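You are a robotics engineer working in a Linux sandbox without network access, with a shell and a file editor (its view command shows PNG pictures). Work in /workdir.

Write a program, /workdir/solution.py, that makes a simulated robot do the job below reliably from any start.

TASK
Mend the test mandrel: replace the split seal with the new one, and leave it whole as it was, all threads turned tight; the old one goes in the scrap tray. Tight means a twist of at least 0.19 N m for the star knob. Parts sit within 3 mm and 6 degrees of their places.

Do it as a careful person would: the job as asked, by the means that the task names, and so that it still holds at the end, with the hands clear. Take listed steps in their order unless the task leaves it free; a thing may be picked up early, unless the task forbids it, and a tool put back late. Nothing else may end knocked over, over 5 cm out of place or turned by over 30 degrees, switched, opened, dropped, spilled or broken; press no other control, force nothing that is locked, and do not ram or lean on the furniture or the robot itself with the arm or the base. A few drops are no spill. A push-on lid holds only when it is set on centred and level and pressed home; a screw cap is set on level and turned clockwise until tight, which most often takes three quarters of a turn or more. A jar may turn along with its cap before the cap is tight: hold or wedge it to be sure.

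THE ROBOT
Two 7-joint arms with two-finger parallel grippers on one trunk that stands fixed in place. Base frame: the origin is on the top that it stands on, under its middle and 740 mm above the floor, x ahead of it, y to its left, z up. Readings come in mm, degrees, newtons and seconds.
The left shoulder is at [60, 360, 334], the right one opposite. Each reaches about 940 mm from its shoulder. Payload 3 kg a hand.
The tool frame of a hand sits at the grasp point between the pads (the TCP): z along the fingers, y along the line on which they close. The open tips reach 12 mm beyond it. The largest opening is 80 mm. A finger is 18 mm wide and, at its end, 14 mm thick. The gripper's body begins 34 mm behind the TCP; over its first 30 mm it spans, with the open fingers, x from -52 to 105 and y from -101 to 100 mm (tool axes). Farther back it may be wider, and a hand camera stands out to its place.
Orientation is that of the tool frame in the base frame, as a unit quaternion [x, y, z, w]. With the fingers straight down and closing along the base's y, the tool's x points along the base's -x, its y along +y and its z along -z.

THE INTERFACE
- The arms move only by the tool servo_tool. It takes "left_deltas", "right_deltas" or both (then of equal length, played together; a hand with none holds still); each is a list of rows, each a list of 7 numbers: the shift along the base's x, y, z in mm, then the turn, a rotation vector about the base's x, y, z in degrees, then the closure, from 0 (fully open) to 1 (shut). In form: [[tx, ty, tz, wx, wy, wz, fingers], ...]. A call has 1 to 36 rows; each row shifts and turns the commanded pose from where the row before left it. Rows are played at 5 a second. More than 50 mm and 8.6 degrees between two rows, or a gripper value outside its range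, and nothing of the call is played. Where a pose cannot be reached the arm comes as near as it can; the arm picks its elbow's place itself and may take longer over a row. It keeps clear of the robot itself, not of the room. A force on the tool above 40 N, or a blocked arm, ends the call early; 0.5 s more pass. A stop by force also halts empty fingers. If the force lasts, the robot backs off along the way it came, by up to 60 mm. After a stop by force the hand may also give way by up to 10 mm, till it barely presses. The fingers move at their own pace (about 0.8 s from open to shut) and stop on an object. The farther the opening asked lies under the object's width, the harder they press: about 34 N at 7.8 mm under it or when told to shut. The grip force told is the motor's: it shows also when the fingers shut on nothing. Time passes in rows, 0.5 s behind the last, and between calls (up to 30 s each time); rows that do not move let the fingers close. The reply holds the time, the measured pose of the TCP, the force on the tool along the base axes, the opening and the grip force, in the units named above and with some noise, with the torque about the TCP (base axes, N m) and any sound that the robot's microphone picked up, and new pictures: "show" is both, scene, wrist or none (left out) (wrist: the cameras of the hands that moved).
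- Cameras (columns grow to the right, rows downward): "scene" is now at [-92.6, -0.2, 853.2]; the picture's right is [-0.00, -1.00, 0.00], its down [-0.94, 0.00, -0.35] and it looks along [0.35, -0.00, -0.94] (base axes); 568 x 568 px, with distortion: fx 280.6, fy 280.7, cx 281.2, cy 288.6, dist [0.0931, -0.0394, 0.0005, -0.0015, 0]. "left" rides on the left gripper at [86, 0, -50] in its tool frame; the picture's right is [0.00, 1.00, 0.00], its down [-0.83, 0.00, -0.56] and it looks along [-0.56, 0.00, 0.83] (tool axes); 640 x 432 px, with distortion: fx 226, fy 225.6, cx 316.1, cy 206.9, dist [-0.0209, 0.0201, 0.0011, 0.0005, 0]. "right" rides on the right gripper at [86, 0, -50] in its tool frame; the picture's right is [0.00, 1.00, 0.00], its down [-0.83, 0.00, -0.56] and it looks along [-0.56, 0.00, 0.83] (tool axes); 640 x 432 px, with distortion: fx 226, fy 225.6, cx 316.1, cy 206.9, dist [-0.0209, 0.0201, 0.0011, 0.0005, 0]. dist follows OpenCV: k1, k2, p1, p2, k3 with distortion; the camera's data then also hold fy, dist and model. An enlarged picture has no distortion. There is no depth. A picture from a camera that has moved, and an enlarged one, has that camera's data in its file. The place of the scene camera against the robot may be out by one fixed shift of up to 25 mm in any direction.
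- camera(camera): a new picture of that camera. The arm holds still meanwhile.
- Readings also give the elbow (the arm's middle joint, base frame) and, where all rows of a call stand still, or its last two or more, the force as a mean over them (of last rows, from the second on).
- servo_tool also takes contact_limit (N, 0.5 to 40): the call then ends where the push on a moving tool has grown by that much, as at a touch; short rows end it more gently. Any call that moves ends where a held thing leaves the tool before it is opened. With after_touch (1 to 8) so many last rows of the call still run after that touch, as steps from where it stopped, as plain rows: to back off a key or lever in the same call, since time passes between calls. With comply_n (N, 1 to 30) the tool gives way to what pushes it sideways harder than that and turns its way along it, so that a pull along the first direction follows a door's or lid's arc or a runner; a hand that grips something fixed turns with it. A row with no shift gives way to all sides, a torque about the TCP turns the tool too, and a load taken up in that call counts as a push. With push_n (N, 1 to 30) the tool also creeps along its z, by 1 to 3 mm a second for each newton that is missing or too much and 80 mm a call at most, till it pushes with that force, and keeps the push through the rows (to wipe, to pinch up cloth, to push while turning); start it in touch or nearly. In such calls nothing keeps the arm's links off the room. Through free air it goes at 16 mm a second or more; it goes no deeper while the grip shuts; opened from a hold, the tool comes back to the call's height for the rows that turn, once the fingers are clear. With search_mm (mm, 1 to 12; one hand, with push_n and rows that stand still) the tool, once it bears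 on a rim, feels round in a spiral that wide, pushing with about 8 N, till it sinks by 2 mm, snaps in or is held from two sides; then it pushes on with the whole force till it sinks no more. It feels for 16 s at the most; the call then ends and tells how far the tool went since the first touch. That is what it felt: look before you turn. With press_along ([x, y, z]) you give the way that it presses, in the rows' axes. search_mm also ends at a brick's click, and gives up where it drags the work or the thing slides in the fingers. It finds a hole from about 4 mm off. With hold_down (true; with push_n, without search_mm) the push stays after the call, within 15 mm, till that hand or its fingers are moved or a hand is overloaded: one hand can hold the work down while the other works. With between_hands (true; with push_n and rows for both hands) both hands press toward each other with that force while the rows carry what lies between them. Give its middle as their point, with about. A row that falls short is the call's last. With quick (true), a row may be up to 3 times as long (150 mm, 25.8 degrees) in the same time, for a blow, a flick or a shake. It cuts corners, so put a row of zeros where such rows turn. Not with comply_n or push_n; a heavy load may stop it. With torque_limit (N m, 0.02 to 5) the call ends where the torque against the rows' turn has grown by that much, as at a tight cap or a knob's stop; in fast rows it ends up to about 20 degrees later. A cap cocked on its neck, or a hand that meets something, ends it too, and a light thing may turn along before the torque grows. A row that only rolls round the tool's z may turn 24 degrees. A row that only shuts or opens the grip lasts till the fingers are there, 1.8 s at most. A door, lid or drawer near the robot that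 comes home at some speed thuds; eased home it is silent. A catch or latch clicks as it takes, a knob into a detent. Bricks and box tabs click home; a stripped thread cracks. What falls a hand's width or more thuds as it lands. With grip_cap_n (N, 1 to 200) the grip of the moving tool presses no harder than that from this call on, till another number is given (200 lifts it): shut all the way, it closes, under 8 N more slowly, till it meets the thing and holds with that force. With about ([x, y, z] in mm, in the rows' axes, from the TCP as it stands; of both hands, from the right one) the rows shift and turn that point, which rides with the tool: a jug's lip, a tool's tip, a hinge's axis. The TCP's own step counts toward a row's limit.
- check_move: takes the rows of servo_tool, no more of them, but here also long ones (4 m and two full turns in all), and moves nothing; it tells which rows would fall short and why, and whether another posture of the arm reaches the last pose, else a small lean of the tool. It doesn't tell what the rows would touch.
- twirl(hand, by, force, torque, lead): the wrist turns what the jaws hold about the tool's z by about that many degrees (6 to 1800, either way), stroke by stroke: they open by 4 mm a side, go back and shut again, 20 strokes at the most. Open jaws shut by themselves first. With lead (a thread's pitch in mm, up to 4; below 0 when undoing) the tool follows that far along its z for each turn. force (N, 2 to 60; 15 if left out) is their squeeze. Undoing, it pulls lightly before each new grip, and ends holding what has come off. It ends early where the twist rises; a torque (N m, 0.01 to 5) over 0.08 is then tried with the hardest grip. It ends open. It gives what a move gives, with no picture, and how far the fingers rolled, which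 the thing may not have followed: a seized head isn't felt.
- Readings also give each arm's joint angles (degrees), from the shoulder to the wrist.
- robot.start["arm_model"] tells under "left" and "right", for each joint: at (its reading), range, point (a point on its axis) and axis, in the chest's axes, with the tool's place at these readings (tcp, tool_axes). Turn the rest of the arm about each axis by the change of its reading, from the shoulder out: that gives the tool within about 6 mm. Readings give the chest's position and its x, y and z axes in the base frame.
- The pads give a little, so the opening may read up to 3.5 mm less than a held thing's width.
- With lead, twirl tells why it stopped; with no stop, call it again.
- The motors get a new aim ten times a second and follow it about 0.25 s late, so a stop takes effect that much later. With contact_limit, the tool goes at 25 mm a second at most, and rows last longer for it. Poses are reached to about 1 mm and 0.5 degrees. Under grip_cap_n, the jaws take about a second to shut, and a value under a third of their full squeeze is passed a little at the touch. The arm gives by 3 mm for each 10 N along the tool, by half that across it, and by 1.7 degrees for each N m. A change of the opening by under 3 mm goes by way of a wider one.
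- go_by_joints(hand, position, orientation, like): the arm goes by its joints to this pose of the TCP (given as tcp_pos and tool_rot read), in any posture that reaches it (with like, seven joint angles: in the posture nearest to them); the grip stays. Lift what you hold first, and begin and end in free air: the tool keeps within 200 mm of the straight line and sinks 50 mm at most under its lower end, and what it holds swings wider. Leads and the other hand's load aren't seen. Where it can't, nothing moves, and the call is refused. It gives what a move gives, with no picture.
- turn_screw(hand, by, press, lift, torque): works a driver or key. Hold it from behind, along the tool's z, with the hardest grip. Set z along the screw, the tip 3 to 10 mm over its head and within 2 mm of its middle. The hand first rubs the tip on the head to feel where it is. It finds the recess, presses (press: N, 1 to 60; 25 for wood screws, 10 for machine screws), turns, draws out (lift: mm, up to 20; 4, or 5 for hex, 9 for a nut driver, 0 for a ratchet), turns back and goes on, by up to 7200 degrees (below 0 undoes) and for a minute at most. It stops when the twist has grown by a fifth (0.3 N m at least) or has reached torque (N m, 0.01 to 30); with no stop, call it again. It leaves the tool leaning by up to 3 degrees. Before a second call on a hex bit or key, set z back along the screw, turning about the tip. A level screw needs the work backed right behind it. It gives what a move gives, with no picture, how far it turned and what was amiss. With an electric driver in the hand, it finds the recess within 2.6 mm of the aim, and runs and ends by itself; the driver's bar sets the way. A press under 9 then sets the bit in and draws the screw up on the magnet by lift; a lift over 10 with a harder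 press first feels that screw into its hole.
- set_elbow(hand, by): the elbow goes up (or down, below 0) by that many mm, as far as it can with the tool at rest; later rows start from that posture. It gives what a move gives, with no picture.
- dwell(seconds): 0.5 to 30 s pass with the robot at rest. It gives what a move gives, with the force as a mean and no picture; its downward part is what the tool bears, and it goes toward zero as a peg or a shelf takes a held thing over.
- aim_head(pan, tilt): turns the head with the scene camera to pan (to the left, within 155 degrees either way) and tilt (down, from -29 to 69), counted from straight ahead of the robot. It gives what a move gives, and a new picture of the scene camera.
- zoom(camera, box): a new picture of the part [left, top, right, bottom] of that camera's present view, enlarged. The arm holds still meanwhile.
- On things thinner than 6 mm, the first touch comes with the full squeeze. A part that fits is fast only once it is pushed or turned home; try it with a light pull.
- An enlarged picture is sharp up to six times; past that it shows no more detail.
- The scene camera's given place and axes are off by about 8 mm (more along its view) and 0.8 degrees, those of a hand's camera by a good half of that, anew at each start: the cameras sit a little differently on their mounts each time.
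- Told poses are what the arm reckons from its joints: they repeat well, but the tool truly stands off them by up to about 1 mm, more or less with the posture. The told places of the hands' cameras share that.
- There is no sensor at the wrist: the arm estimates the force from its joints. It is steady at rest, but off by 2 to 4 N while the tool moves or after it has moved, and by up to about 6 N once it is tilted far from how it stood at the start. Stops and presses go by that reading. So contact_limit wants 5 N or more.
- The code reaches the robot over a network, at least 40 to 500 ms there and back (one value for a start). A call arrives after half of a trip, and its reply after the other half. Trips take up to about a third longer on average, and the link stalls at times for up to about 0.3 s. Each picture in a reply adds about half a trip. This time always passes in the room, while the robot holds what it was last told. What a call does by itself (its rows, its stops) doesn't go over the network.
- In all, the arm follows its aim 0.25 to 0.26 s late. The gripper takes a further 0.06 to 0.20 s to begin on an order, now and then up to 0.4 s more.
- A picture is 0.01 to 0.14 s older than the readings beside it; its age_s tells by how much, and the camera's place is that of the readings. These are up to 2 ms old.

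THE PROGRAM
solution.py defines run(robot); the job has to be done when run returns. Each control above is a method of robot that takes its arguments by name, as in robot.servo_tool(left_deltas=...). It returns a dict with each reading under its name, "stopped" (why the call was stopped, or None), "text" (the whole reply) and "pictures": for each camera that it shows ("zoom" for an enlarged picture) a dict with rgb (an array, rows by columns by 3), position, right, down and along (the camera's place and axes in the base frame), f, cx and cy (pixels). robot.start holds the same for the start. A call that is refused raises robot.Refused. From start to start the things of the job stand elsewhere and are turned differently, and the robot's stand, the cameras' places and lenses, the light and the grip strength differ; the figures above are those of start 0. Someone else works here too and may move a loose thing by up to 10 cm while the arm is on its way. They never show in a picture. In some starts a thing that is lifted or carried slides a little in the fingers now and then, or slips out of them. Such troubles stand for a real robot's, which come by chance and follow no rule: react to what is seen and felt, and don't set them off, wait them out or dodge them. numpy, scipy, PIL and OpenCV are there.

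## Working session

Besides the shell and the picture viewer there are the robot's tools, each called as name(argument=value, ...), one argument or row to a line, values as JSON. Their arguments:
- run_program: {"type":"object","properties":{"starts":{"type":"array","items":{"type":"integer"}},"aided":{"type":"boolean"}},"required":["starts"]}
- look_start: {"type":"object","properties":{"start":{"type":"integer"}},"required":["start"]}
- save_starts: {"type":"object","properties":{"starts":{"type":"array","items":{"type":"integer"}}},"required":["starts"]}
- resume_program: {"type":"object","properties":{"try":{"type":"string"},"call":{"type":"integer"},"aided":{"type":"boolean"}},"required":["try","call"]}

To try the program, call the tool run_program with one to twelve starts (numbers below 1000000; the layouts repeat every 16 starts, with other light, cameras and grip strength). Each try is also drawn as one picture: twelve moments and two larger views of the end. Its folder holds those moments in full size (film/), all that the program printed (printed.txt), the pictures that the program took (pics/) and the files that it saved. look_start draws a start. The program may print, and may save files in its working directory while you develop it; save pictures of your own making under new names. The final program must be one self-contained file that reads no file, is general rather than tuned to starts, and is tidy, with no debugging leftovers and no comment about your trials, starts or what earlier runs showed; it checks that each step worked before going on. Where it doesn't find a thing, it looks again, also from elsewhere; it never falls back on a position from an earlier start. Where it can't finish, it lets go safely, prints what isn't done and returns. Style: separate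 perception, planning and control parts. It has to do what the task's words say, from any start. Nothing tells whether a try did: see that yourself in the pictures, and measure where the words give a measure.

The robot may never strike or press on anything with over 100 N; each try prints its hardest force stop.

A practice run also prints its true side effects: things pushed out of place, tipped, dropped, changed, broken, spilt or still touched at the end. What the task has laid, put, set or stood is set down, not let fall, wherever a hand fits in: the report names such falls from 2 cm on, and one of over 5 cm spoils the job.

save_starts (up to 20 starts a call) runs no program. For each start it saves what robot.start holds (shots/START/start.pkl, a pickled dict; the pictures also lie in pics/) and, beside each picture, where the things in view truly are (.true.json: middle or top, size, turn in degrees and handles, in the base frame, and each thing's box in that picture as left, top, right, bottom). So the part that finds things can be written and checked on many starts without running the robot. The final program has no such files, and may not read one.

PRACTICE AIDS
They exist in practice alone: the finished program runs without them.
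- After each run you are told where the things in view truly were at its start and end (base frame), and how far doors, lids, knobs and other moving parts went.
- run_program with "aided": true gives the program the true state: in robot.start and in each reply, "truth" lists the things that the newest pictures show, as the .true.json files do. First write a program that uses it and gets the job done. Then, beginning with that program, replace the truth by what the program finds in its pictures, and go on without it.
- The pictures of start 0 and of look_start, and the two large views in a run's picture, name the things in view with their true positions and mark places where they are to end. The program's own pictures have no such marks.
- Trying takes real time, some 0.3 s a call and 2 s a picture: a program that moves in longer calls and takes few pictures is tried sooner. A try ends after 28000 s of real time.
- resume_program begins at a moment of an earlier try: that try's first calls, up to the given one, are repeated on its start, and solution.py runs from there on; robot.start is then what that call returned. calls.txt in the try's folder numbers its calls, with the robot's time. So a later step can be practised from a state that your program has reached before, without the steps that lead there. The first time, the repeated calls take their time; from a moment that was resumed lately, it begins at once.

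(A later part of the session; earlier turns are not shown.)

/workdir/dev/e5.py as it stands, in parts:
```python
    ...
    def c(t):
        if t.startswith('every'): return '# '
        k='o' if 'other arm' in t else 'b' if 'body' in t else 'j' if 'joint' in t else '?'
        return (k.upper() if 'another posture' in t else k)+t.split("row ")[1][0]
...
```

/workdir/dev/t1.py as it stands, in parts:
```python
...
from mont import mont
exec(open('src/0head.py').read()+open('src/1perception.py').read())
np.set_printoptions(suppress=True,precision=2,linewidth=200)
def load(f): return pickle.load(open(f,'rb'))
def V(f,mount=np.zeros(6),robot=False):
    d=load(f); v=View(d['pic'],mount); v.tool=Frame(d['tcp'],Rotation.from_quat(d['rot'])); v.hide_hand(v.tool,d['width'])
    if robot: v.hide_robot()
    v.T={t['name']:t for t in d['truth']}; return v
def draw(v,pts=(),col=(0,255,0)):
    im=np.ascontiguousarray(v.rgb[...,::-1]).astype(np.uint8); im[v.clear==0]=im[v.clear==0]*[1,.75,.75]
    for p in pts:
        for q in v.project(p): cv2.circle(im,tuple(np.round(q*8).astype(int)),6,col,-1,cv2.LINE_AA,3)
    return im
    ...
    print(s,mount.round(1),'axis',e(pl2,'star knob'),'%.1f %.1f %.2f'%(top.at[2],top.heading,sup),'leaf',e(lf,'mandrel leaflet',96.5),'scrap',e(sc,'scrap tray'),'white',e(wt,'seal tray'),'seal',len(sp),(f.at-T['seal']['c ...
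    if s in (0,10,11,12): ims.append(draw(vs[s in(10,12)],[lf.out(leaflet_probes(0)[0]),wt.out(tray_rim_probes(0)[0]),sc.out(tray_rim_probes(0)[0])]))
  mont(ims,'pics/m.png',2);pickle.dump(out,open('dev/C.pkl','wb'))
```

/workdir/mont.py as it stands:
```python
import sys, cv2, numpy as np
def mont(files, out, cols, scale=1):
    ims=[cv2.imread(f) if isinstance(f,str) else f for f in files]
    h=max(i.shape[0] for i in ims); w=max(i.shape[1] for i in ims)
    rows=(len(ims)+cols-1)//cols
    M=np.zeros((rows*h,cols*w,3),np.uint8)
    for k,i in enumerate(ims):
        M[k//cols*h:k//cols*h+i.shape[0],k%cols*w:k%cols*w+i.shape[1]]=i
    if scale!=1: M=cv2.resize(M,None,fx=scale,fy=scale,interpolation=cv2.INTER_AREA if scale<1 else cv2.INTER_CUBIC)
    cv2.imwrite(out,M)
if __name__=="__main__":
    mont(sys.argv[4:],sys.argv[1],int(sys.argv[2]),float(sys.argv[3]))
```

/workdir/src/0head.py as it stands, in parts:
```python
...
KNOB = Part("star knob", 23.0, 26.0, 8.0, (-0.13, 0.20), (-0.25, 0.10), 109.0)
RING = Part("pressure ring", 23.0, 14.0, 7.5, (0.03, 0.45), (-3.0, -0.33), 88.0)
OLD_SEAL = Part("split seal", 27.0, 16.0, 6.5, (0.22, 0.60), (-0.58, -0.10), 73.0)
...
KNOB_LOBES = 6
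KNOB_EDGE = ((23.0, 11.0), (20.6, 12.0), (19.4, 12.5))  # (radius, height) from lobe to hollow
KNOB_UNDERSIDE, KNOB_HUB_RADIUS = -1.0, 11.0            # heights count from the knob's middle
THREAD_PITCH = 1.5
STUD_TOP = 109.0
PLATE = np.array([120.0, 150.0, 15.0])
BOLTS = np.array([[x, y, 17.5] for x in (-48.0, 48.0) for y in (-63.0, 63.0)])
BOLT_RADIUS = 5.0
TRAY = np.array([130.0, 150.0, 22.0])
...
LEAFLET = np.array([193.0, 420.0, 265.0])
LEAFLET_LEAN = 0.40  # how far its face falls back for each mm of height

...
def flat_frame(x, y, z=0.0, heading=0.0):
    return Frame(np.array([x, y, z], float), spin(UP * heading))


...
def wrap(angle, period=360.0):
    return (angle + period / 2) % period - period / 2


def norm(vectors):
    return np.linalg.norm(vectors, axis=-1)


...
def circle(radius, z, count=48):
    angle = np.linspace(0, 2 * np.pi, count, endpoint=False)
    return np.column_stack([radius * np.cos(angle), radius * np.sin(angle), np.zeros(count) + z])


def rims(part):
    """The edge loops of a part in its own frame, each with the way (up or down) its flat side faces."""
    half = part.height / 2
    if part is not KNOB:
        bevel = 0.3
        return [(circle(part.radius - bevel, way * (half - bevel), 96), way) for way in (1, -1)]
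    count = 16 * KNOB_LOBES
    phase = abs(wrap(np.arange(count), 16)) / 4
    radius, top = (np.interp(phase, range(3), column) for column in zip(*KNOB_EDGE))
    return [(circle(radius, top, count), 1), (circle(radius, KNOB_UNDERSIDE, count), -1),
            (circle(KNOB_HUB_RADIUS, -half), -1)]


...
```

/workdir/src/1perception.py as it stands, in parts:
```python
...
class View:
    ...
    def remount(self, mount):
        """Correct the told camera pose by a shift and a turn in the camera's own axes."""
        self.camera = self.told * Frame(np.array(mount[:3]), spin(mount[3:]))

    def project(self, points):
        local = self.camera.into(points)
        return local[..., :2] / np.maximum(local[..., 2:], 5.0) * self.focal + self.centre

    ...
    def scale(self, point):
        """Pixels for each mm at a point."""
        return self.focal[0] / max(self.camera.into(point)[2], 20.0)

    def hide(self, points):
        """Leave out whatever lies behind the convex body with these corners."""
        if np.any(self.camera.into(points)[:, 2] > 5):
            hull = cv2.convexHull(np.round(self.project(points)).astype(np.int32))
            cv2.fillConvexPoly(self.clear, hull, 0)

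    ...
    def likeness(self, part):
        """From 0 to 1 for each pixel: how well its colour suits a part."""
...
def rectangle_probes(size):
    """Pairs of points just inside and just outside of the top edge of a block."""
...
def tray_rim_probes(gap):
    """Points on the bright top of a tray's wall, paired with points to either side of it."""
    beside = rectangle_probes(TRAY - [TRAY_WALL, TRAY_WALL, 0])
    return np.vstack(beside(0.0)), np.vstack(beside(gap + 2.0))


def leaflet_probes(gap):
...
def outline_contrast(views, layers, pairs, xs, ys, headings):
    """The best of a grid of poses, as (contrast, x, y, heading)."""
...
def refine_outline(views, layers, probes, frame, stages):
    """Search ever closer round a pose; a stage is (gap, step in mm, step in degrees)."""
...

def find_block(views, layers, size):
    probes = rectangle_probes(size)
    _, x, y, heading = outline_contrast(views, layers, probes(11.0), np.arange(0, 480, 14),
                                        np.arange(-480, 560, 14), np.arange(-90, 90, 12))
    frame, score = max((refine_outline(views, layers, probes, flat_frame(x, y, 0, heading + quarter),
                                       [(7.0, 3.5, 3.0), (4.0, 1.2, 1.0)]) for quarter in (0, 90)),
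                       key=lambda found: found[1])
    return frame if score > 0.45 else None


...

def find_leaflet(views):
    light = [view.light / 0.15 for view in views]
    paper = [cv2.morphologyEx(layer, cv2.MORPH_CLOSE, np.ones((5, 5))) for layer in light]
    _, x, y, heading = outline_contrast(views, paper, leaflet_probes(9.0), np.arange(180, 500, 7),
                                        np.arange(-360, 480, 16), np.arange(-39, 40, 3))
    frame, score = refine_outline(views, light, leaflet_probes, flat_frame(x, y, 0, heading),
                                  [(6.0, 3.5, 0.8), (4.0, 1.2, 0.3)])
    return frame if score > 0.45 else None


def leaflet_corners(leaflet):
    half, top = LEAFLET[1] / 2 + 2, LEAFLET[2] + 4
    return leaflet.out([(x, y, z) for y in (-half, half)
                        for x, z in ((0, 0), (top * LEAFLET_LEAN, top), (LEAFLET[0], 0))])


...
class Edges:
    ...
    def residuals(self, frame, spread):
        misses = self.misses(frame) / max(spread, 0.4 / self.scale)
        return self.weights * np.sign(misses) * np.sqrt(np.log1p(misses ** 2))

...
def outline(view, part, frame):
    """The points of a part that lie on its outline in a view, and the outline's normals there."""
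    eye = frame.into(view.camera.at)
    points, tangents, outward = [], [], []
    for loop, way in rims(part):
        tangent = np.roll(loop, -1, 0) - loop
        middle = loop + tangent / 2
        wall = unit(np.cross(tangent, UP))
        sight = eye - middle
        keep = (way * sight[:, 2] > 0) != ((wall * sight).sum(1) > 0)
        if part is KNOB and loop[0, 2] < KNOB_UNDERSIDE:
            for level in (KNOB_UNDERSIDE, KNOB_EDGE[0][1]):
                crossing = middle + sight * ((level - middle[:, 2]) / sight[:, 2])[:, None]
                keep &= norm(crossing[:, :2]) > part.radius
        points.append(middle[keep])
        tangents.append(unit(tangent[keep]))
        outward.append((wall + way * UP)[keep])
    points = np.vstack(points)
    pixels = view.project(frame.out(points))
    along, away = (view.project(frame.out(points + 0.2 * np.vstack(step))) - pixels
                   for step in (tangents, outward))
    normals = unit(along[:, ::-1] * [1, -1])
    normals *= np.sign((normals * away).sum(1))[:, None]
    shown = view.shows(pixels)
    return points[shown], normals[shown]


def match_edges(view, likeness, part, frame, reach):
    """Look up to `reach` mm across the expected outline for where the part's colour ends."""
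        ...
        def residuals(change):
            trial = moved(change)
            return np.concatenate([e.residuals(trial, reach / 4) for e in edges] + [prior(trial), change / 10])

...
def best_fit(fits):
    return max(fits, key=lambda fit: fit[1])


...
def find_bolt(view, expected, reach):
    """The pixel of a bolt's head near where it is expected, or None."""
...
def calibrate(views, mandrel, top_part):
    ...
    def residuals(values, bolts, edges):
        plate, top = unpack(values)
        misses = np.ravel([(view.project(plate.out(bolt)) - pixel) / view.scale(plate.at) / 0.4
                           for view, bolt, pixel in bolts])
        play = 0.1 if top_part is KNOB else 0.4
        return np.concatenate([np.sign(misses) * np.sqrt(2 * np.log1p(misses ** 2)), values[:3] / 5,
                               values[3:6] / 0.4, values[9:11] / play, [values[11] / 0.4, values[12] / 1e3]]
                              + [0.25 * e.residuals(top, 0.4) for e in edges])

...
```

View /workdir/pics/m.png

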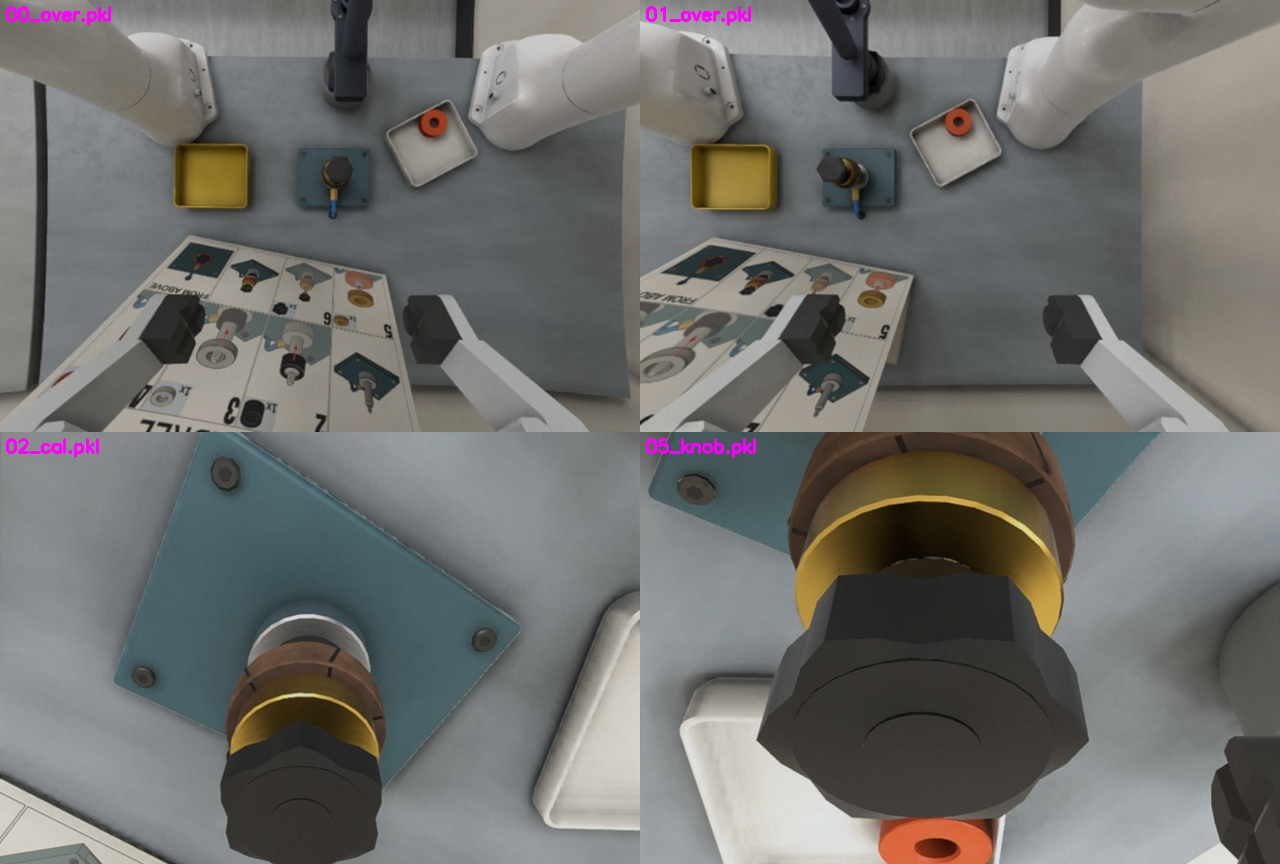

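```bash
cd /workdir && cat > dev/t2.py <<'EOF'
exec(open('dev/t1.py').read().split('if __name__')[0])
data=[]
for s in S:
    D=f'runs/011_start{s}/'
    cs=[V(D+f'0{k}_cal.pkl') for k in (2,3,4)]+[V(D+'05_knob.pkl')]
    T=cs[0].T; c=np.array(T['star knob']['centre']); pl=flat_frame(c[0],c[1],0,0)
    obs=[(v,np.sign(b[:2]),find_bolt(v,pl.out(b),14)) for v in cs for b in BOLTS]
    obs=[o for o in obs if o[2] is not None]
    data.append((s,cs,pl,obs)); print(s,len(obs),c,T['star knob'].get('yaw'), [k for k in T])
def res(x):
    out=[]
    for i,(s,cs,pl,obs) in enumerate(data):
        m=x[3+9*i:12+9*i]
        for v in cs: v.remount(m[:6])
        p=flat_frame(*(pl.at[:2]+m[6:8]),0,m[8])
        for v,sg,px in obs: out.append((v.project(p.out([sg[0]*x[0],sg[1]*x[1],x[2]]))-px)/v.scale(p.at)/0.3)
        out+= [m[:3]/3,m[3:6]/0.4,m[6:8]/0.7,m[8:]/0.3]
    return np.concatenate(out)
x=np.r_[48,63,17.5,np.zeros(9*len(data))]
r=least_squares(res,x,loss='soft_l1'); x=r.x
print(x[:3],np.sqrt(np.diag(np.linalg.inv(r.jac.T@r.jac)))[:12]); print(x[3:].reshape(-1,9)); print(x[3:].reshape(-1,9).mean(0),x[3:].reshape(-1,9).std(0),np.sqrt(np.mean(r.fun**2)), np.sort(abs(r.fun))[-10:])
pickle.dump({d[0]:x[3+9*i:12+9*i] for i,d in enumerate(data)},open('dev/M.pkl','wb'))
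print(data[0][1][0].T)
EOF
python3 dev/t2.py
```

```text
0 10 [195.  80. 109.] -90.0 ['distance sleeve', 'seal', 'pressure ring', 'star knob', 'split seal', 'scrap', 'mandrel leaflet', 'seal tray', 'scrap tray']
1 10 [195.  80. 109.] -90.0 ['distance sleeve', 'backing ring', 'seal', 'pressure ring', 'star knob', 'split seal', 'scrap', 'mandrel leaflet', 'seal tray', 'scrap tray']
3 9 [195.  80. 109.] -90.0 ['distance sleeve', 'backing ring', 'seal', 'pressure ring', 'star knob', 'split seal', 'scrap', 'mandrel leaflet', 'seal tray', 'scrap tray']
4 10 [195. 180. 109.] -90.0 ['distance sleeve', 'backing ring', 'seal', 'pressure ring', 'star knob', 'split seal', 'scrap', 'mandrel leaflet', 'seal tray', 'scrap tray']
5 10 [195.  80. 109.] -90.0 ['distance sleeve', 'backing ring', 'seal', 'pressure ring', 'star knob', 'split seal', 'scrap', 'seal tray', 'mandrel leaflet', 'scrap tray']
6 10 [195. 180. 109.] -90.0 ['distance sleeve', 'backing ring', 'seal', 'pressure ring', 'star knob', 'split seal', 'scrap', 'mandrel leaflet', 'seal tray', 'scrap tray']
7 10 [195.  80. 109.] -90.0 ['distance sleeve', 'seal', 'pressure ring', 'star knob', 'split seal', 'scrap', 'mandrel leaflet', 'seal tray', 'scrap tray']
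8 9 [195. -20. 109.] -90.0 ['distance sleeve', 'seal', 'pressure ring', 'star knob', 'split seal', 'scrap', 'mandrel leaflet', 'seal tray', 'scrap tray']
10 10 [195.  30. 109.] -90.0 ['distance sleeve', 'seal', 'pressure ring', 'star knob', 'split seal', 'scrap', 'mandrel leaflet', 'scrap tray', 'seal tray']
11 9 [195. -20. 109.] -90.0 ['distance sleeve', 'seal', 'pressure ring', 'star knob', 'split seal', 'scrap', 'seal tray', 'mandrel leaflet', 'scrap tray']
12 10 [195. -20. 109.] -90.0 ['distance sleeve', 'backing ring', 'seal', 'pressure ring', 'star knob', 'split seal', 'scrap', 'mandrel leaflet', 'seal tray', 'scrap tray']
13 9 [195.  80. 109.] -90.0 ['distance sleeve', 'seal', 'pressure ring', 'star knob', 'split seal', 'scrap', 'scrap tray', 'mandrel leaflet', 'seal tray']
[46.66 61.64 18.42] [0.25 0.34 1.56 0.9  1.4  1.2  0.33 0.23 0.23 0.1  0.1  0.24]
[[-0.86 -0.01 -8.12 -0.12 -0.15 -0.07  0.04  0.7  -0.01]
 [-0.17 -1.06  0.96 -0.03  0.29  0.13  0.15  0.86 -0.01]
 [-3.93 -0.38  7.    0.09  0.03 -0.12  0.07  0.74 -0.11]
 [-0.64 -1.93 -1.2   0.01 -0.07 -0.31 -0.45  1.5  -0.1 ]
 [-1.17  4.3  -9.62 -0.27 -0.26  0.11 -0.51  0.38  0.11]
 [ 1.92 -2.67 -4.45 -0.01  0.12  0.4   0.56  0.17  0.14]
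 [-3.79 -1.64 -0.78  0.12  0.38  0.09  0.42 -0.17 -0.09]
 [-2.14  2.97  4.4  -0.03  0.1  -0.11  0.63 -0.28 -0.11]
 [ 0.85 -1.64  1.07  0.1   0.05  0.22 -0.38 -0.21  0.1 ]
 [ 3.82 -0.83 11.9   0.16  0.37 -0.17  0.97 -0.39 -0.14]
 [ 0.84 -0.59 -4.76 -0.04  0.12  0.01 -0.03  1.81 -0.04]
 [ 1.28  1.56  2.36 -0.05 -0.   -0.26  0.22 -1.   -0.08]]
[-0.33 -0.16 -0.1  -0.01  0.08 -0.01  0.14  0.34 -0.03] [2.18 2.   5.92 0.11 0.19 0.2  0.44 0.78 0.09] 0.6628288890349032 [1.49 1.59 1.61 2.07 2.15 2.33 2.59 2.71 3.21 3.97]
{'distance sleeve': {'name': 'distance sleeve', 'centre': [195.0, 80.0, 45.0], 'size': [36.0, 36.0, 20.0], 'yaw': -90.0, 'tilt': 0, 'foot_top_z': [35.0, 55.0]}, 'seal': {'name': 'seal', 'centre': [67.0, 168.0, 8.0], 'size': [54.0, 54.0, 16.0], 'yaw': 25.0, 'tilt': 0, 'foot_top_z': [0.0, 16.0]}, 'pressure ring': {'name': 'pressure ring', 'centre': [195.0, 80.0, 88.0], 'size': [46.0, 46.0, 14.0], 'yaw': -90.0, 'tilt': 0, 'foot_top_z': [81.0, 95.0]}, 'star knob': {'name': 'star knob', 'centre': [195.0, 80.0, 109.0], 'size': [46.0, 46.0, 26.0], 'yaw': -90.0, 'tilt': 0, 'foot_top_z': [96.0, 122.0]}, 'split seal': {'name': 'split seal', 'centre': [195.0, 80.0, 73.0], 'size': [54.0, 54.0, 16.0], 'yaw': -90.0, 'tilt': 0, 'foot_top_z': [65.0, 81.0]}, 'scrap': {'name': 'scrap', 'top': [195.0, -170.0, 4.0], 'size': [144.0, 124.0], 'yaw': -90.0}, 'mandrel leaflet': {'name': 'mandrel leaflet', 'centre': [396.0, -28.0, 133.0], 'size': [420.0, 193.0, 265.0], 'yaw': -92.0, 'tilt': 0, 'foot_top_z': [0.0, 265.0]}, 'seal tray': {'name': 'seal tray', 'centre': [205.0, 320.0, 11.0], 'size': [150.0, 130.0, 22.0], 'yaw': -90.0, 'tilt': 0, 'foot_top_z': [0.0, 22.0]}, 'scrap tray': {'name': 'scrap tray', 'centre': [195.0, -170.0, 11.0], 'size': [150.0, 130.0, 22.0], 'yaw': -90.0, 'tilt':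 0, 'foot_top_z': [0.0, 22.0]}}
```

```bash
cd /workdir && cat > dev/t3.py <<'EOF'
exec(open('dev/t1.py').read().split('if __name__')[0])
from scipy.sparse import lil_matrix
M=load('dev/M.pkl')
data=[]
for s in S:
    D=f'runs/011_start{s}/'
    cs=[V(D+f'0{k}_cal.pkl',M[s][:6]) for k in (2,3,4)]+[V(D+'05_knob.pkl',M[s][:6])]
    ov=[V(D+f'0{k}_over.pkl',M[s][:6]) for k in (0,1)]
    T=cs[0].T; c=np.array(T['star knob']['centre']); pl=flat_frame(c[0],c[1],0,0)
    B=np.sign(BOLTS)*[46.66,61.64,18.42]
    obs=[(v,np.sign(b[:2]),find_bolt(v,pl.out(b),4)) for v in cs for b in B]
    obs=[o for o in obs if o[2] is not None]
    data.append((s,cs,pl,obs,ov))
G=10
def setg(x):
    global KNOB_EDGE,KNOB_UNDERSIDE
    KNOB_EDGE=((x[3],x[4]),(x[5],x[6]),(x[7],x[8])); KNOB_UNDERSIDE=x[9]
x=np.r_[46.66,61.64,18.42,23,11,20.6,12,19.4,12.5,-1,np.concatenate([M[s] for s in S])]
def frames(x,i):
    s,cs,pl,obs,ov=data[i]; m=x[G+9*i:G+9+9*i]
    for v in cs+ov: v.remount(m[:6])
    p=flat_frame(*(pl.at[:2]+m[6:8]),0,m[8])
    return m,p,{P:flat_frame(*p.at[:2],P.seat,m[8]+30) for P in (KNOB,RING,OLD_SEAL)}
def mids(): return np.vstack([l+(np.roll(l,-1,0)-l)/2 for l,_ in rims(KNOB)])
for reach in (3,2,1.2,1):
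    setg(x); E=[]
    for i,d in enumerate(data):
        m,p,F=frames(x,i)
        es=[(P,match_edges(v,v.likeness(P),P,F[P],reach)) for P in F for v in d[1]]
        mm=mids()
        for P,e in es:
            if P is KNOB: e.idx=norm(e.points[:,None]-mm).argmin(1)
            else: e.weights=e.weights*(e.points[:,2]<0)
        E.append(es)
    def res(x,sizes=None):
        setg(x); out=[]; mm=mids()
        for i,(s,cs,pl,obs,ov) in enumerate(data):
            m,p,F=frames(x,i); o=[]
            for v,sg,px in obs: o.append((v.project(p.out([sg[0]*x[0],sg[1]*x[1],x[2]]))-px)/v.scale(p.at)/0.3)
            for P,e in E[i]:
                if P is KNOB: e.points=mm[e.idx]
                o.append(0.5*e.residuals(F[P],reach/4))
            o+= [m[:3]/[2.5,2.5,7],m[3:6]/0.3,m[6:8]/0.7,m[8:]/0.2]
            out.append(np.concatenate(o))
        if sizes is not None: sizes+= [len(o) for o in out]
        return np.concatenate(out)
    sz=[];n=len(res(x,sz)); J=lil_matrix((n,len(x)),dtype=int); J[:,:G]=1; a=0
    for i,k in enumerate(sz): J[a:a+k,G+9*i:G+9+9*i]=1; a+=k
    r=least_squares(res,x,jac_sparsity=J,x_scale='jac',max_nfev=25,tr_options=dict(atol=1e-10,btol=1e-10)); x=r.x
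    print(reach,x[:G],r.cost)
print(x[G:].reshape(-1,9)); print(x[G:].reshape(-1,9).mean(0),x[G:].reshape(-1,9).std(0))
pickle.dump({d[0]:x[G+9*i:G+9+9*i] for i,d in enumerate(data)},open('dev/M2.pkl','wb'))
ims=[]
for i in (0,9):
    m,p,F=frames(x,i)
    for v in data[i][1][2:]: ims.append(draw(v,[F[P].out(outline(v,P,F[P])[0]) for P in F]))
mont(ims,'pics/m.png',2)
EOF
time python3 dev/t3.py
```

```text
3 [46.69 61.65 17.67 22.69 11.61 20.91 11.54 19.16 11.52 -0.25] 205.53765674360704
2 [46.62 61.55 17.63 22.69 11.38 20.92 11.31 19.08 11.35 -0.35] 202.9535580450143
1.2 [46.57 61.47 17.56 22.67 11.21 20.89 11.16 19.06 11.18 -0.46] 250.27581830376073
1 [46.56 61.46 17.54 22.67 11.17 20.88 11.13 19.06 11.15 -0.48] 278.8352625935456
[[-0.65 -0.01 -6.83  0.02 -0.18 -0.08 -0.13  0.62 -0.01]
 [-0.35 -1.83  2.15 -0.07  0.36  0.15  0.08  0.7  -0.02]
 [-3.53  0.42  8.66  0.48 -0.03 -0.18 -0.17  0.64 -0.09]
 [-0.34 -2.98 -0.04 -0.07 -0.12 -0.36 -0.5   1.18 -0.1 ]
 [-1.4   3.95 -8.52 -0.22 -0.18  0.17 -0.65  0.3   0.08]
 [ 1.97 -2.84 -3.11  0.11  0.12  0.39  0.47  0.07  0.15]
 [-4.12 -2.31  0.58  0.09  0.45  0.16  0.43 -0.17 -0.12]
 [-2.49  2.3   5.87 -0.01  0.2  -0.11  0.62 -0.39 -0.08]
 [ 0.17 -3.87  1.88 -0.37  0.22  0.31 -0.54 -0.22  0.08]
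 [ 3.99 -2.03 13.16  0.01  0.34 -0.2   0.84 -0.49 -0.13]
 [ 0.96 -0.49 -3.29  0.17  0.1   0.02 -0.08  1.57 -0.04]
 [ 1.03  0.89  3.7  -0.05  0.05 -0.25  0.18 -1.   -0.07]]
[-0.4  -0.73  1.18  0.01  0.11  0.    0.05  0.23 -0.03] [2.2  2.24 5.97 0.2  0.2  0.22 0.46 0.71 0.09]
real	0m10.229s
user	0m13.231s
sys	0m0.575s
```

View /workdir/pics/m.png

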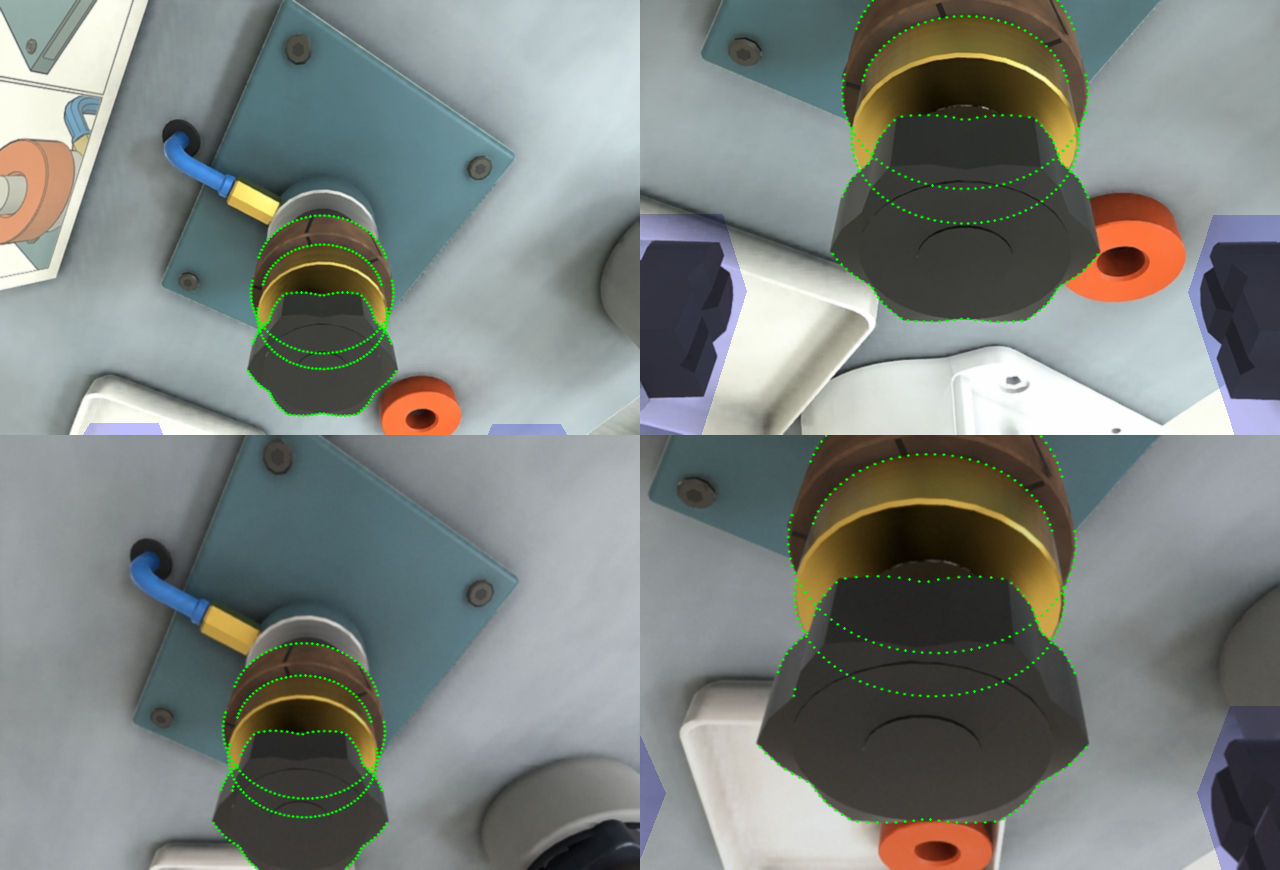

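```bash
cd /workdir && python3 - <<'EOF'
import re
h=open('src/0head.py').read()
h=h.replace('''KNOB_EDGE = ((23.0, 11.0), (20.6, 12.0), (19.4, 12.5))  # (radius, height) from lobe to hollow
KNOB_UNDERSIDE, KNOB_HUB_RADIUS = -1.0, 11.0            # heights count from the knob's middle
''','''KNOB_RADII = (22.8, 20.8, 19.3)                # from the tip of a lobe to the hollow beside it
KNOB_UPPER_EDGE, KNOB_UNDERSIDE = 11.2, -0.5   # heights over the knob's middle
KNOB_HUB_RADIUS = 11.0
''')
h=h.replace("for x in (-48.0, 48.0) for y in (-63.0, 63.0)","for x in (-46.6, 46.6) for y in (-61.5, 61.5)")
h=h.replace('''    radius, top = (np.interp(phase, range(3), column) for column in zip(*KNOB_EDGE))
    return [(circle(radius, top, count), 1)''','''    radius = np.interp(phase, range(3), KNOB_RADII)
    return [(circle(radius, KNOB_UPPER_EDGE, count), 1)''')
open('src/0head.py','w').write(h)
p=open('src/1perception.py').read()
p=p.replace("KNOB_EDGE[0][1]","KNOB_UPPER_EDGE").replace("values[:3] / 5,","values[:3] / [3, 3, 8],").replace("values[3:6] / 0.4","values[3:6] / 0.3")
open('src/1perception.py','w').write(p)
t=open('dev/t1.py').read()
t=t.replace("if s in (0,10,11,12): ims.append(draw(vs[s in(10,12)],[lf.out(leaflet_probes(0)[0]),wt.out(tray_rim_probes(0)[0]),sc.out(tray_rim_probes(0)[0])]))","if s in (4,8,11,12): ims.append(draw(vs[s in(4,12)],[lf.out(leaflet_probes(0)[0])]+[w.out(tray_rim_probes(0)[0]) for w in (wt,sc) if w]))")
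open('dev/t1.py','w').write(t)
EOF
python3 dev/t1.py
```

```text
0 [-0.7 -0.3 -7.  -0.  -0.2 -0.1] axis [0.  0.7 0. ] 108.9 30.1 0.96 leaf [2.9 0.7 0. ] scrap [-0.7  0.9 -0.2] white [ 0.2 -0.8 -0.4] seal 1 [ 0.7  0.1 -0.1] 0.92  1.4 0.5
1 [-0.2 -1.9  2.  -0.1  0.3  0.2] axis [ 0.1  0.8 -0.1] 108.9 29.9 0.96 leaf [ 1.4 -1.9  0.5] scrap [-1.9  0.  -0.4] white [-11.3   7.3 -90. ] seal 1 [-0.9  0.3 -0.1] 0.85  1.3 0.6
3 [-3.4 -0.1  8.4  0.4 -0.1 -0. ] axis [-0.   0.7 -0.3] 108.8 29.7 0.95 leaf [ 3.2 -0.4  0.5] scrap [-1.3  0.   0. ] white [ 0.9 -2.2 -0.6] seal 1 [ 0.1 -1.   0. ] 0.93  1.2 0.5
4 [-0.1 -2.9 -0.2 -0.1 -0.2 -0.2] axis [-0.5  1.4 -0.3] 109.0 29.6 0.94 leaf [ 0.3 -1.5 -0.6] scrap [-3.4  1.5  0. ] white None seal 1 [-1.6  1.7 -0. ] 0.93  1.6 0.7
5 [-1.7  3.8 -8.5 -0.3 -0.1 -0. ] axis [-0.5  0.4  0.3] 108.9 30.3 0.97 leaf [-0.3  2.7  0. ] scrap [0.5 1.2 0. ] white [-1.9 -0.5  1.2] seal 1 [-0.6  0.9  0. ] 0.96  1.5 0.5
6 [ 1.6 -3.1 -3.3  0.   0.3  0.1] axis [0.5 0.1 0.5] 108.9 30.4 0.97 leaf [2.5 3.  0.6] scrap [2.2 0.3 0.4] white None seal 1 [ 0.8 -0.9  0. ] 0.84  1.3 0.5
7 [-3.8 -2.4  0.4  0.1  0.3  0.3] axis [ 0.4 -0.2 -0.3] 108.9 29.6 0.95 leaf [ 2.4 -2.   0.2] scrap [-1.3 -2.2 -0.4] white [ 0.8 -3.9 -0.2] seal 1 [ 1.1 -1.9 -0.1] 0.93  1.4 0.5
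8 [-2.2  2.1  5.6 -0.1  0.1  0.1] axis [ 0.6 -0.3 -0.3] 109.0 29.7 0.99 leaf [ 1.4 -2.4 -0.5] scrap None white None seal 1 [ 0.8 -1.8  0. ] 0.82  1.5 0.5
10 [-0.  -3.6  1.9 -0.3  0.3  0.2] axis [-0.4 -0.2  0.2] 109.0 30.2 0.91 leaf [0.1 2.4 1.1] scrap [ 0.  -0.1  0. ] white [-2.7  0.5  0.2] seal 1 [-1.6  0.5 -0.1] 0.87  1.4 0.6
11 [ 4.3 -2.1 13.1 -0.   0.2  0.1] axis [ 0.9 -0.5 -0.4] 108.9 29.6 0.95 leaf [ 1.3 -2.6 -0.5] scrap None white [ 0.7 -2.9  0. ] seal 1 [ 1.7 -2.1 -0.1] 0.85  1.5 0.5
12 [ 1.  -0.8 -3.6  0.1  0.1  0.1] axis [-0.1  1.8 -0.1] 108.9 29.9 0.98 leaf [0.5 2.5 0. ] scrap None white [-1.   1.8 -0.2] seal 1 [-0.9  2.5  0. ] 0.94  1.4 0.5
13 [ 1.3  0.7  3.5 -0.1 -0.1 -0.1] axis [ 0.2 -1.  -0.3] 109.0 29.7 0.97 leaf [ 1.1 -7.3 -0.3] scrap [-2.4 -2.3  0. ] white [-0.2 -4.6 -0.6] seal 1 [ 0.9 -3.4 -0. ] 0.93  1.5 0.5
```

View /workdir/pics/m.png

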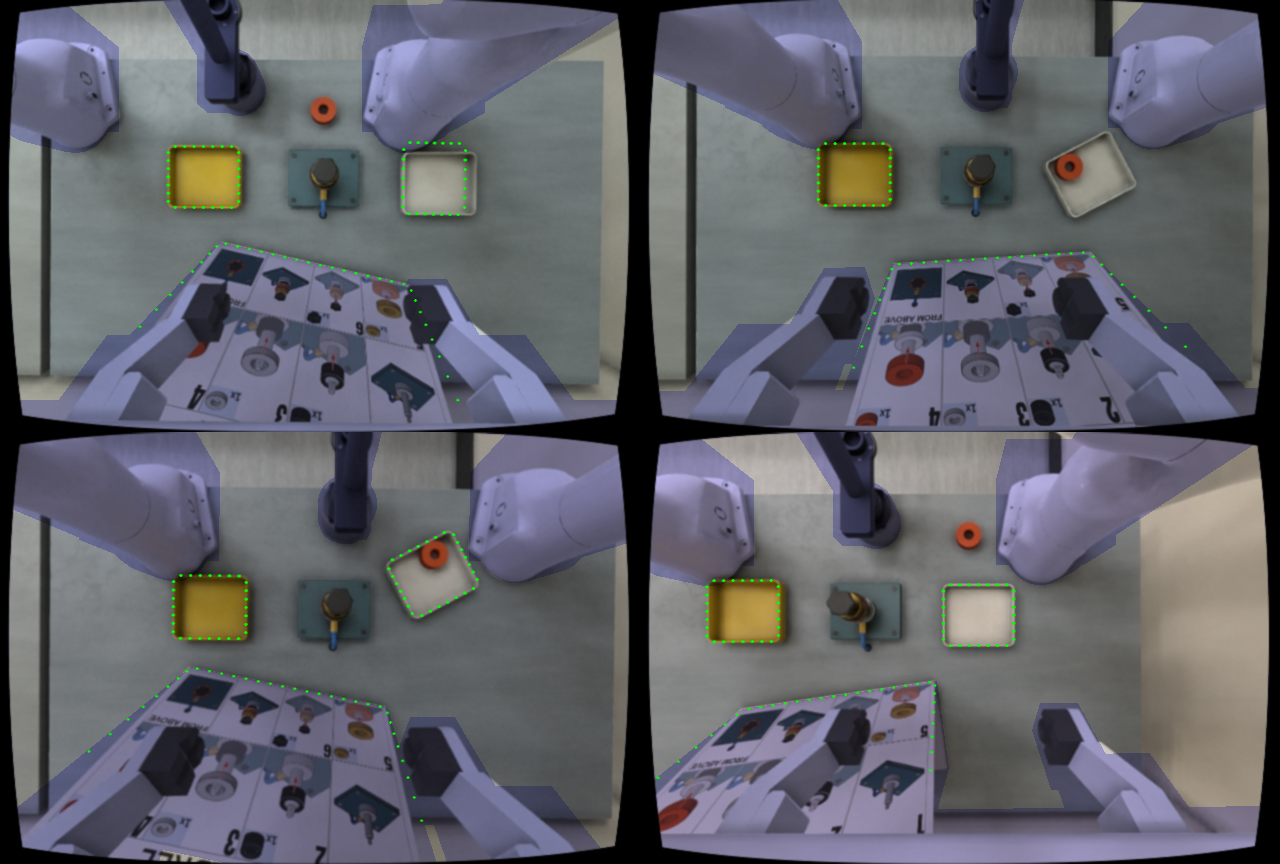

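```bash
cd /workdir && python3 - <<'EOF'
p=open('src/1perception.py').read()
a=p.index("def find_block(");b=p.index("def find_leaflet(")
p=p[:a]+'''def search_table(views, layers, pairs):
    _, x, y, heading = outline_contrast(views, layers, pairs, np.arange(0, 480, 14),
                                        np.arange(-480, 560, 14), np.arange(-90, 90, 15))
    return flat_frame(x, y, 0, heading)


def find_plate(views):
    layers = [-np.minimum(view.redness, 0.05) / 0.08 for view in views]
    probes = rectangle_probes(PLATE)
    rough = search_table(views, layers, probes(11.0))
    frame, score = best_fit(refine_outline(views, layers, probes, rough * flat_frame(0, 0, 0, quarter),
                                           [(7.0, 3.5, 3.0), (4.0, 1.2, 1.0)]) for quarter in (0, 90))
    return frame if score > 0.45 else None


def yellowness(view):
    return np.clip(-view.blueness - view.redness - 0.15, 0, 0.4) / 0.2


def fit_tray(views, near, reach):
    """Find the bright rim of a tray whose middle is within `reach` of a point."""
    layers = [(view.light + view.redness) / 0.3 for view in views]
    steps = np.arange(-reach, reach + 1, 3.0)
    _, x, y, heading = outline_contrast(views, layers, tray_rim_probes(3.0), near[0] + steps,
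                                        near[1] + steps, np.arange(-90, 90, 3))
    frame, score = refine_outline(views, layers, tray_rim_probes, flat_frame(x, y, 0, heading),
                                  [(2.0, 1.2, 1.0), (1.5, 0.4, 0.3)])
    fit_tray.score = score
    return frame if score > 0.15 else None


def find_tray(views, yellow):
    layers = [yellowness(view) if yellow else (view.light + view.redness) / 0.4 - 4 * yellowness(view)
              for view in views]
    floor, beside = rectangle_probes(TRAY * [1, 1, 0])(24.0)[0], rectangle_probes(TRAY)(12.0)[1]
    return fit_tray(views, search_table(views, layers, (floor, beside)).at, 24)


'''+p[b:]
open('src/1perception.py','w').write(p)
EOF
cat > dev/t4.py <<'EOF'
exec(open('dev/t1.py').read().split('if __name__')[0])
M=load('dev/M2.pkl')
tot={}
for s in S:
    D=f'runs/011_start{s}/'
    vs=[V(D+f'0{k}_over.pkl',M[s][:6],robot=True) for k in (0,1)]
    T={**vs[0].T,**vs[1].T,**V(D+'02_cal.pkl').T}
    lf=find_leaflet(vs); light=[v.light/0.15 for v in vs]; o=[]
    for LEAFLET_LEAN in (0.35,.4,.45,.5,.55,.6,.65,.7,.75):
        f,sc=refine_outline(vs,light,leaflet_probes,lf,[(4,1.2,.4),(3,.6,.2)]); o.append(sc)
    LEAFLET_LEAN=.55
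    for v in vs: v.hide(leaflet_corners(lf))
    def e(f,n,off=0): return None if f is None else np.r_[f.out([off,0,0])[:2]-T[n]['centre'][:2],wrap(f.heading-T[n]['yaw']-90,180)].round(1)
    t=time.time()
    print(s,np.array(o),e(find_tray(vs,True),'scrap tray'),round(fit_tray.score,2),e(find_tray(vs,False),'seal tray'),round(fit_tray.score,2),fit_tray(vs,[330,450],24),round(fit_tray.score,2),round(time.time()-t,1))
EOF
python3 dev/t4.py
```

```text
0 [0.71 0.75 0.79 0.87 0.96 0.86 0.75 0.7  0.71] [-0.8  1.2  0. ] 0.47 [ 0.2 -1.2 -0.3] 0.54 None 0.04 1.2
1 [0.7  0.75 0.83 0.88 0.95 0.92 0.78 0.69 0.63] [-2.   0.2  0. ] 0.47 [-1.  -0.4 -0.3] 0.45 None 0.04 1.2
3 [0.67 0.76 0.84 0.93 0.97 0.92 0.82 0.7  0.68] [-1.2  0.6  0.3] 0.45 [-0.6 -2.  -0.3] 0.45 None 0.03 1.1
4 [0.68 0.71 0.77 0.8  0.86 0.85 0.78 0.76 0.76] [-3.2  1.8  0. ] 0.45 [-1.4  1.2  0. ] 0.45 None 0.12 1.2
5 [0.77 0.78 0.8  0.85 0.87 0.85 0.78 0.75 0.76] [-0.8  0.8  0. ] 0.3 [-1.  -1.6 -0.1] 0.31 None 0.03 1.2
6 [0.68 0.72 0.77 0.86 0.93 0.88 0.73 0.7  0.69] [ 1.  -0.4  0.3] 0.34 [ 0.8 -2.2  0.6] 0.34 Frame(at=array([342. , 423.2,   0. ]), turn=Rotation.from_matrix(array([[-0.01,  1.  ,  0.  ],
                            [-1.  , -0.01,  0.  ],
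                            [ 0.  ,  0.  ,  1.  ]]))) 0.22 1.1
7 [0.66 0.72 0.8  0.9  0.97 0.9  0.75 0.71 0.68] [-0.8 -1.6  0. ] 0.5 [-0.2 -3.4 -0.6] 0.53 None 0.05 1.1
8 [0.73 0.76 0.83 0.91 0.98 0.92 0.84 0.78 0.74] [-1.6  0.2  0. ] 0.44 [-1.2 -2.  -0.3] 0.56 None 0.01 1.2
10 [0.7  0.73 0.78 0.85 0.93 0.89 0.74 0.71 0.69] [0.2 0.8 0.3] 0.25 [-1.8  0.   0. ] 0.34 None 0.06 1.3
11 [0.77 0.8  0.82 0.89 0.94 0.88 0.78 0.7  0.71] [-0.8 -2.6  0. ] 0.42 [ 0.2 -2.8  0.3] 0.45 None 0.03 1.3
12 [0.8  0.84 0.86 0.89 0.92 0.91 0.84 0.83 0.81] [-2.4  2.8  0.3] 0.37 [-1.8  1.8  0. ] 0.52 None 0.01 1.3
13 [0.83 0.84 0.86 0.89 0.91 0.89 0.82 0.79 0.83] [-2.  -1.6  0. ] 0.53 [-1.8 -3.6 -0.4] 0.57 None 0.11 1.2
```

```bash
cd /workdir && sed -i 's/^LEAFLET_LEAN = 0.40/LEAFLET_LEAN = 0.555/' src/0head.py && sed -i 's|layers = \[(view.light + view.redness) / 0.3 for view in views\]|layers = [(view.light + view.redness) / 0.12 for view in views]|; s/score > 0.15 else/score > 0.33 else/' src/1perception.py && python3 dev/t4.py | cut -c50-; ls runs/006_start2 runs/008_start2 runs/007_start2 | tr '\n' ' '
```

```text
[-0.8  1.2  0. ] 0.64 [-0.2 -1.2 -0.3] 0.68 None 0.07 1.2
[-2.   0.2  0. ] 0.67 [-1.4 -0.8 -0.3] 0.55 None 0.05 1.2
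[-1.6  0.2  0. ] 0.64 [-0.6 -2.   0. ] 0.58 None 0.06 1.3
[-3.4  1.8  0. ] 0.63 [-1.4  0.8  0. ] 0.65 None 0.17 1.2
[-1.2  0.8  0.3] 0.47 [-0.6 -2.  -0.3] 0.45 None 0.05 1.1
[ 0.6 -0.8  0.3] 0.55 [ 0.8 -2.2  0.7] 0.53 None 0.29 1.2
[-0.8 -2.   0. ] 0.73 [-0.2 -3.4 -0.6] 0.66 None 0.07 1.2
[-1.6  0.2  0. ] 0.59 [-1.4 -2.4  0. ] 0.77 None 0.02 1.1
 [-0.2  0.8  1. ] 0.35 [-2.2  0.   0. ] 0.53 None 0.08 1.2
 [-0.8 -3.  -0.3] 0.59 [-0.2 -2.8  0.3] 0.6 None 0.05 1.2
 [-2.4  3.6  0. ] 0.5 [-2.2  1.2  0. ] 0.72 None 0.02 1.1
 [-2.  -1.6  0. ] 0.7 [-1.8 -4.  -0.3] 0.74 None 0.17 1.2
runs/006_start2: 00_over.pkl 01_scene.pkl 02_k0.pkl 03_k0z.pkl 04_k90.pkl 05_k90z.pkl 06_scene.pkl 07_k180.pkl 08_kgrip.pkl 09_tw.pkl 10_tw.pkl 11_tw.pkl 12_scene.pkl calls.txt film film.png pics printed.txt solution.py  runs/007_start2: 00_tw.pkl 01_tw.pkl 02_tw.pkl 03_held.pkl 04_heldz.pkl 05_scene.pkl calls.txt film film.png pics printed.txt solution.py  runs/008_start2: 00_knob_down.pkl 01_knob_downz.pkl 02_ring_prez.pkl 03_ring_held.pkl 04_ring_heldz.pkl 05_ring_down.pkl 06_ring_downz.pkl 07_old_prez.pkl 08_old_held.pkl 09_old_heldz.pkl 10_post.pkl 11_old_down.pkl 12_old_downz.pkl 13_post.pkl 14_postz.pkl 15_new_prez.pkl 16_new_held.pkl 17_new_heldz.pkl 18_new_overz.pkl 19_newon.pkl 20_ring2_prez.pkl 21_ring2_held.pkl 22_ring2_heldz.pkl 23_ring_overz.pkl 24_ringon.pkl 25_knob2_prez.pkl 26_knob2_held.pkl 27_knob2_heldz.pkl 28_knob_overz.pkl 29_touch.pkl 30_tw.pkl 31_tw.pkl 32_tw.pkl 33_tw.pkl 34_tw.pkl 35_tw.pkl 36_tw.pkl 37_end.pkl calls.txt film film.png pics printed.txt solution.py 
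```

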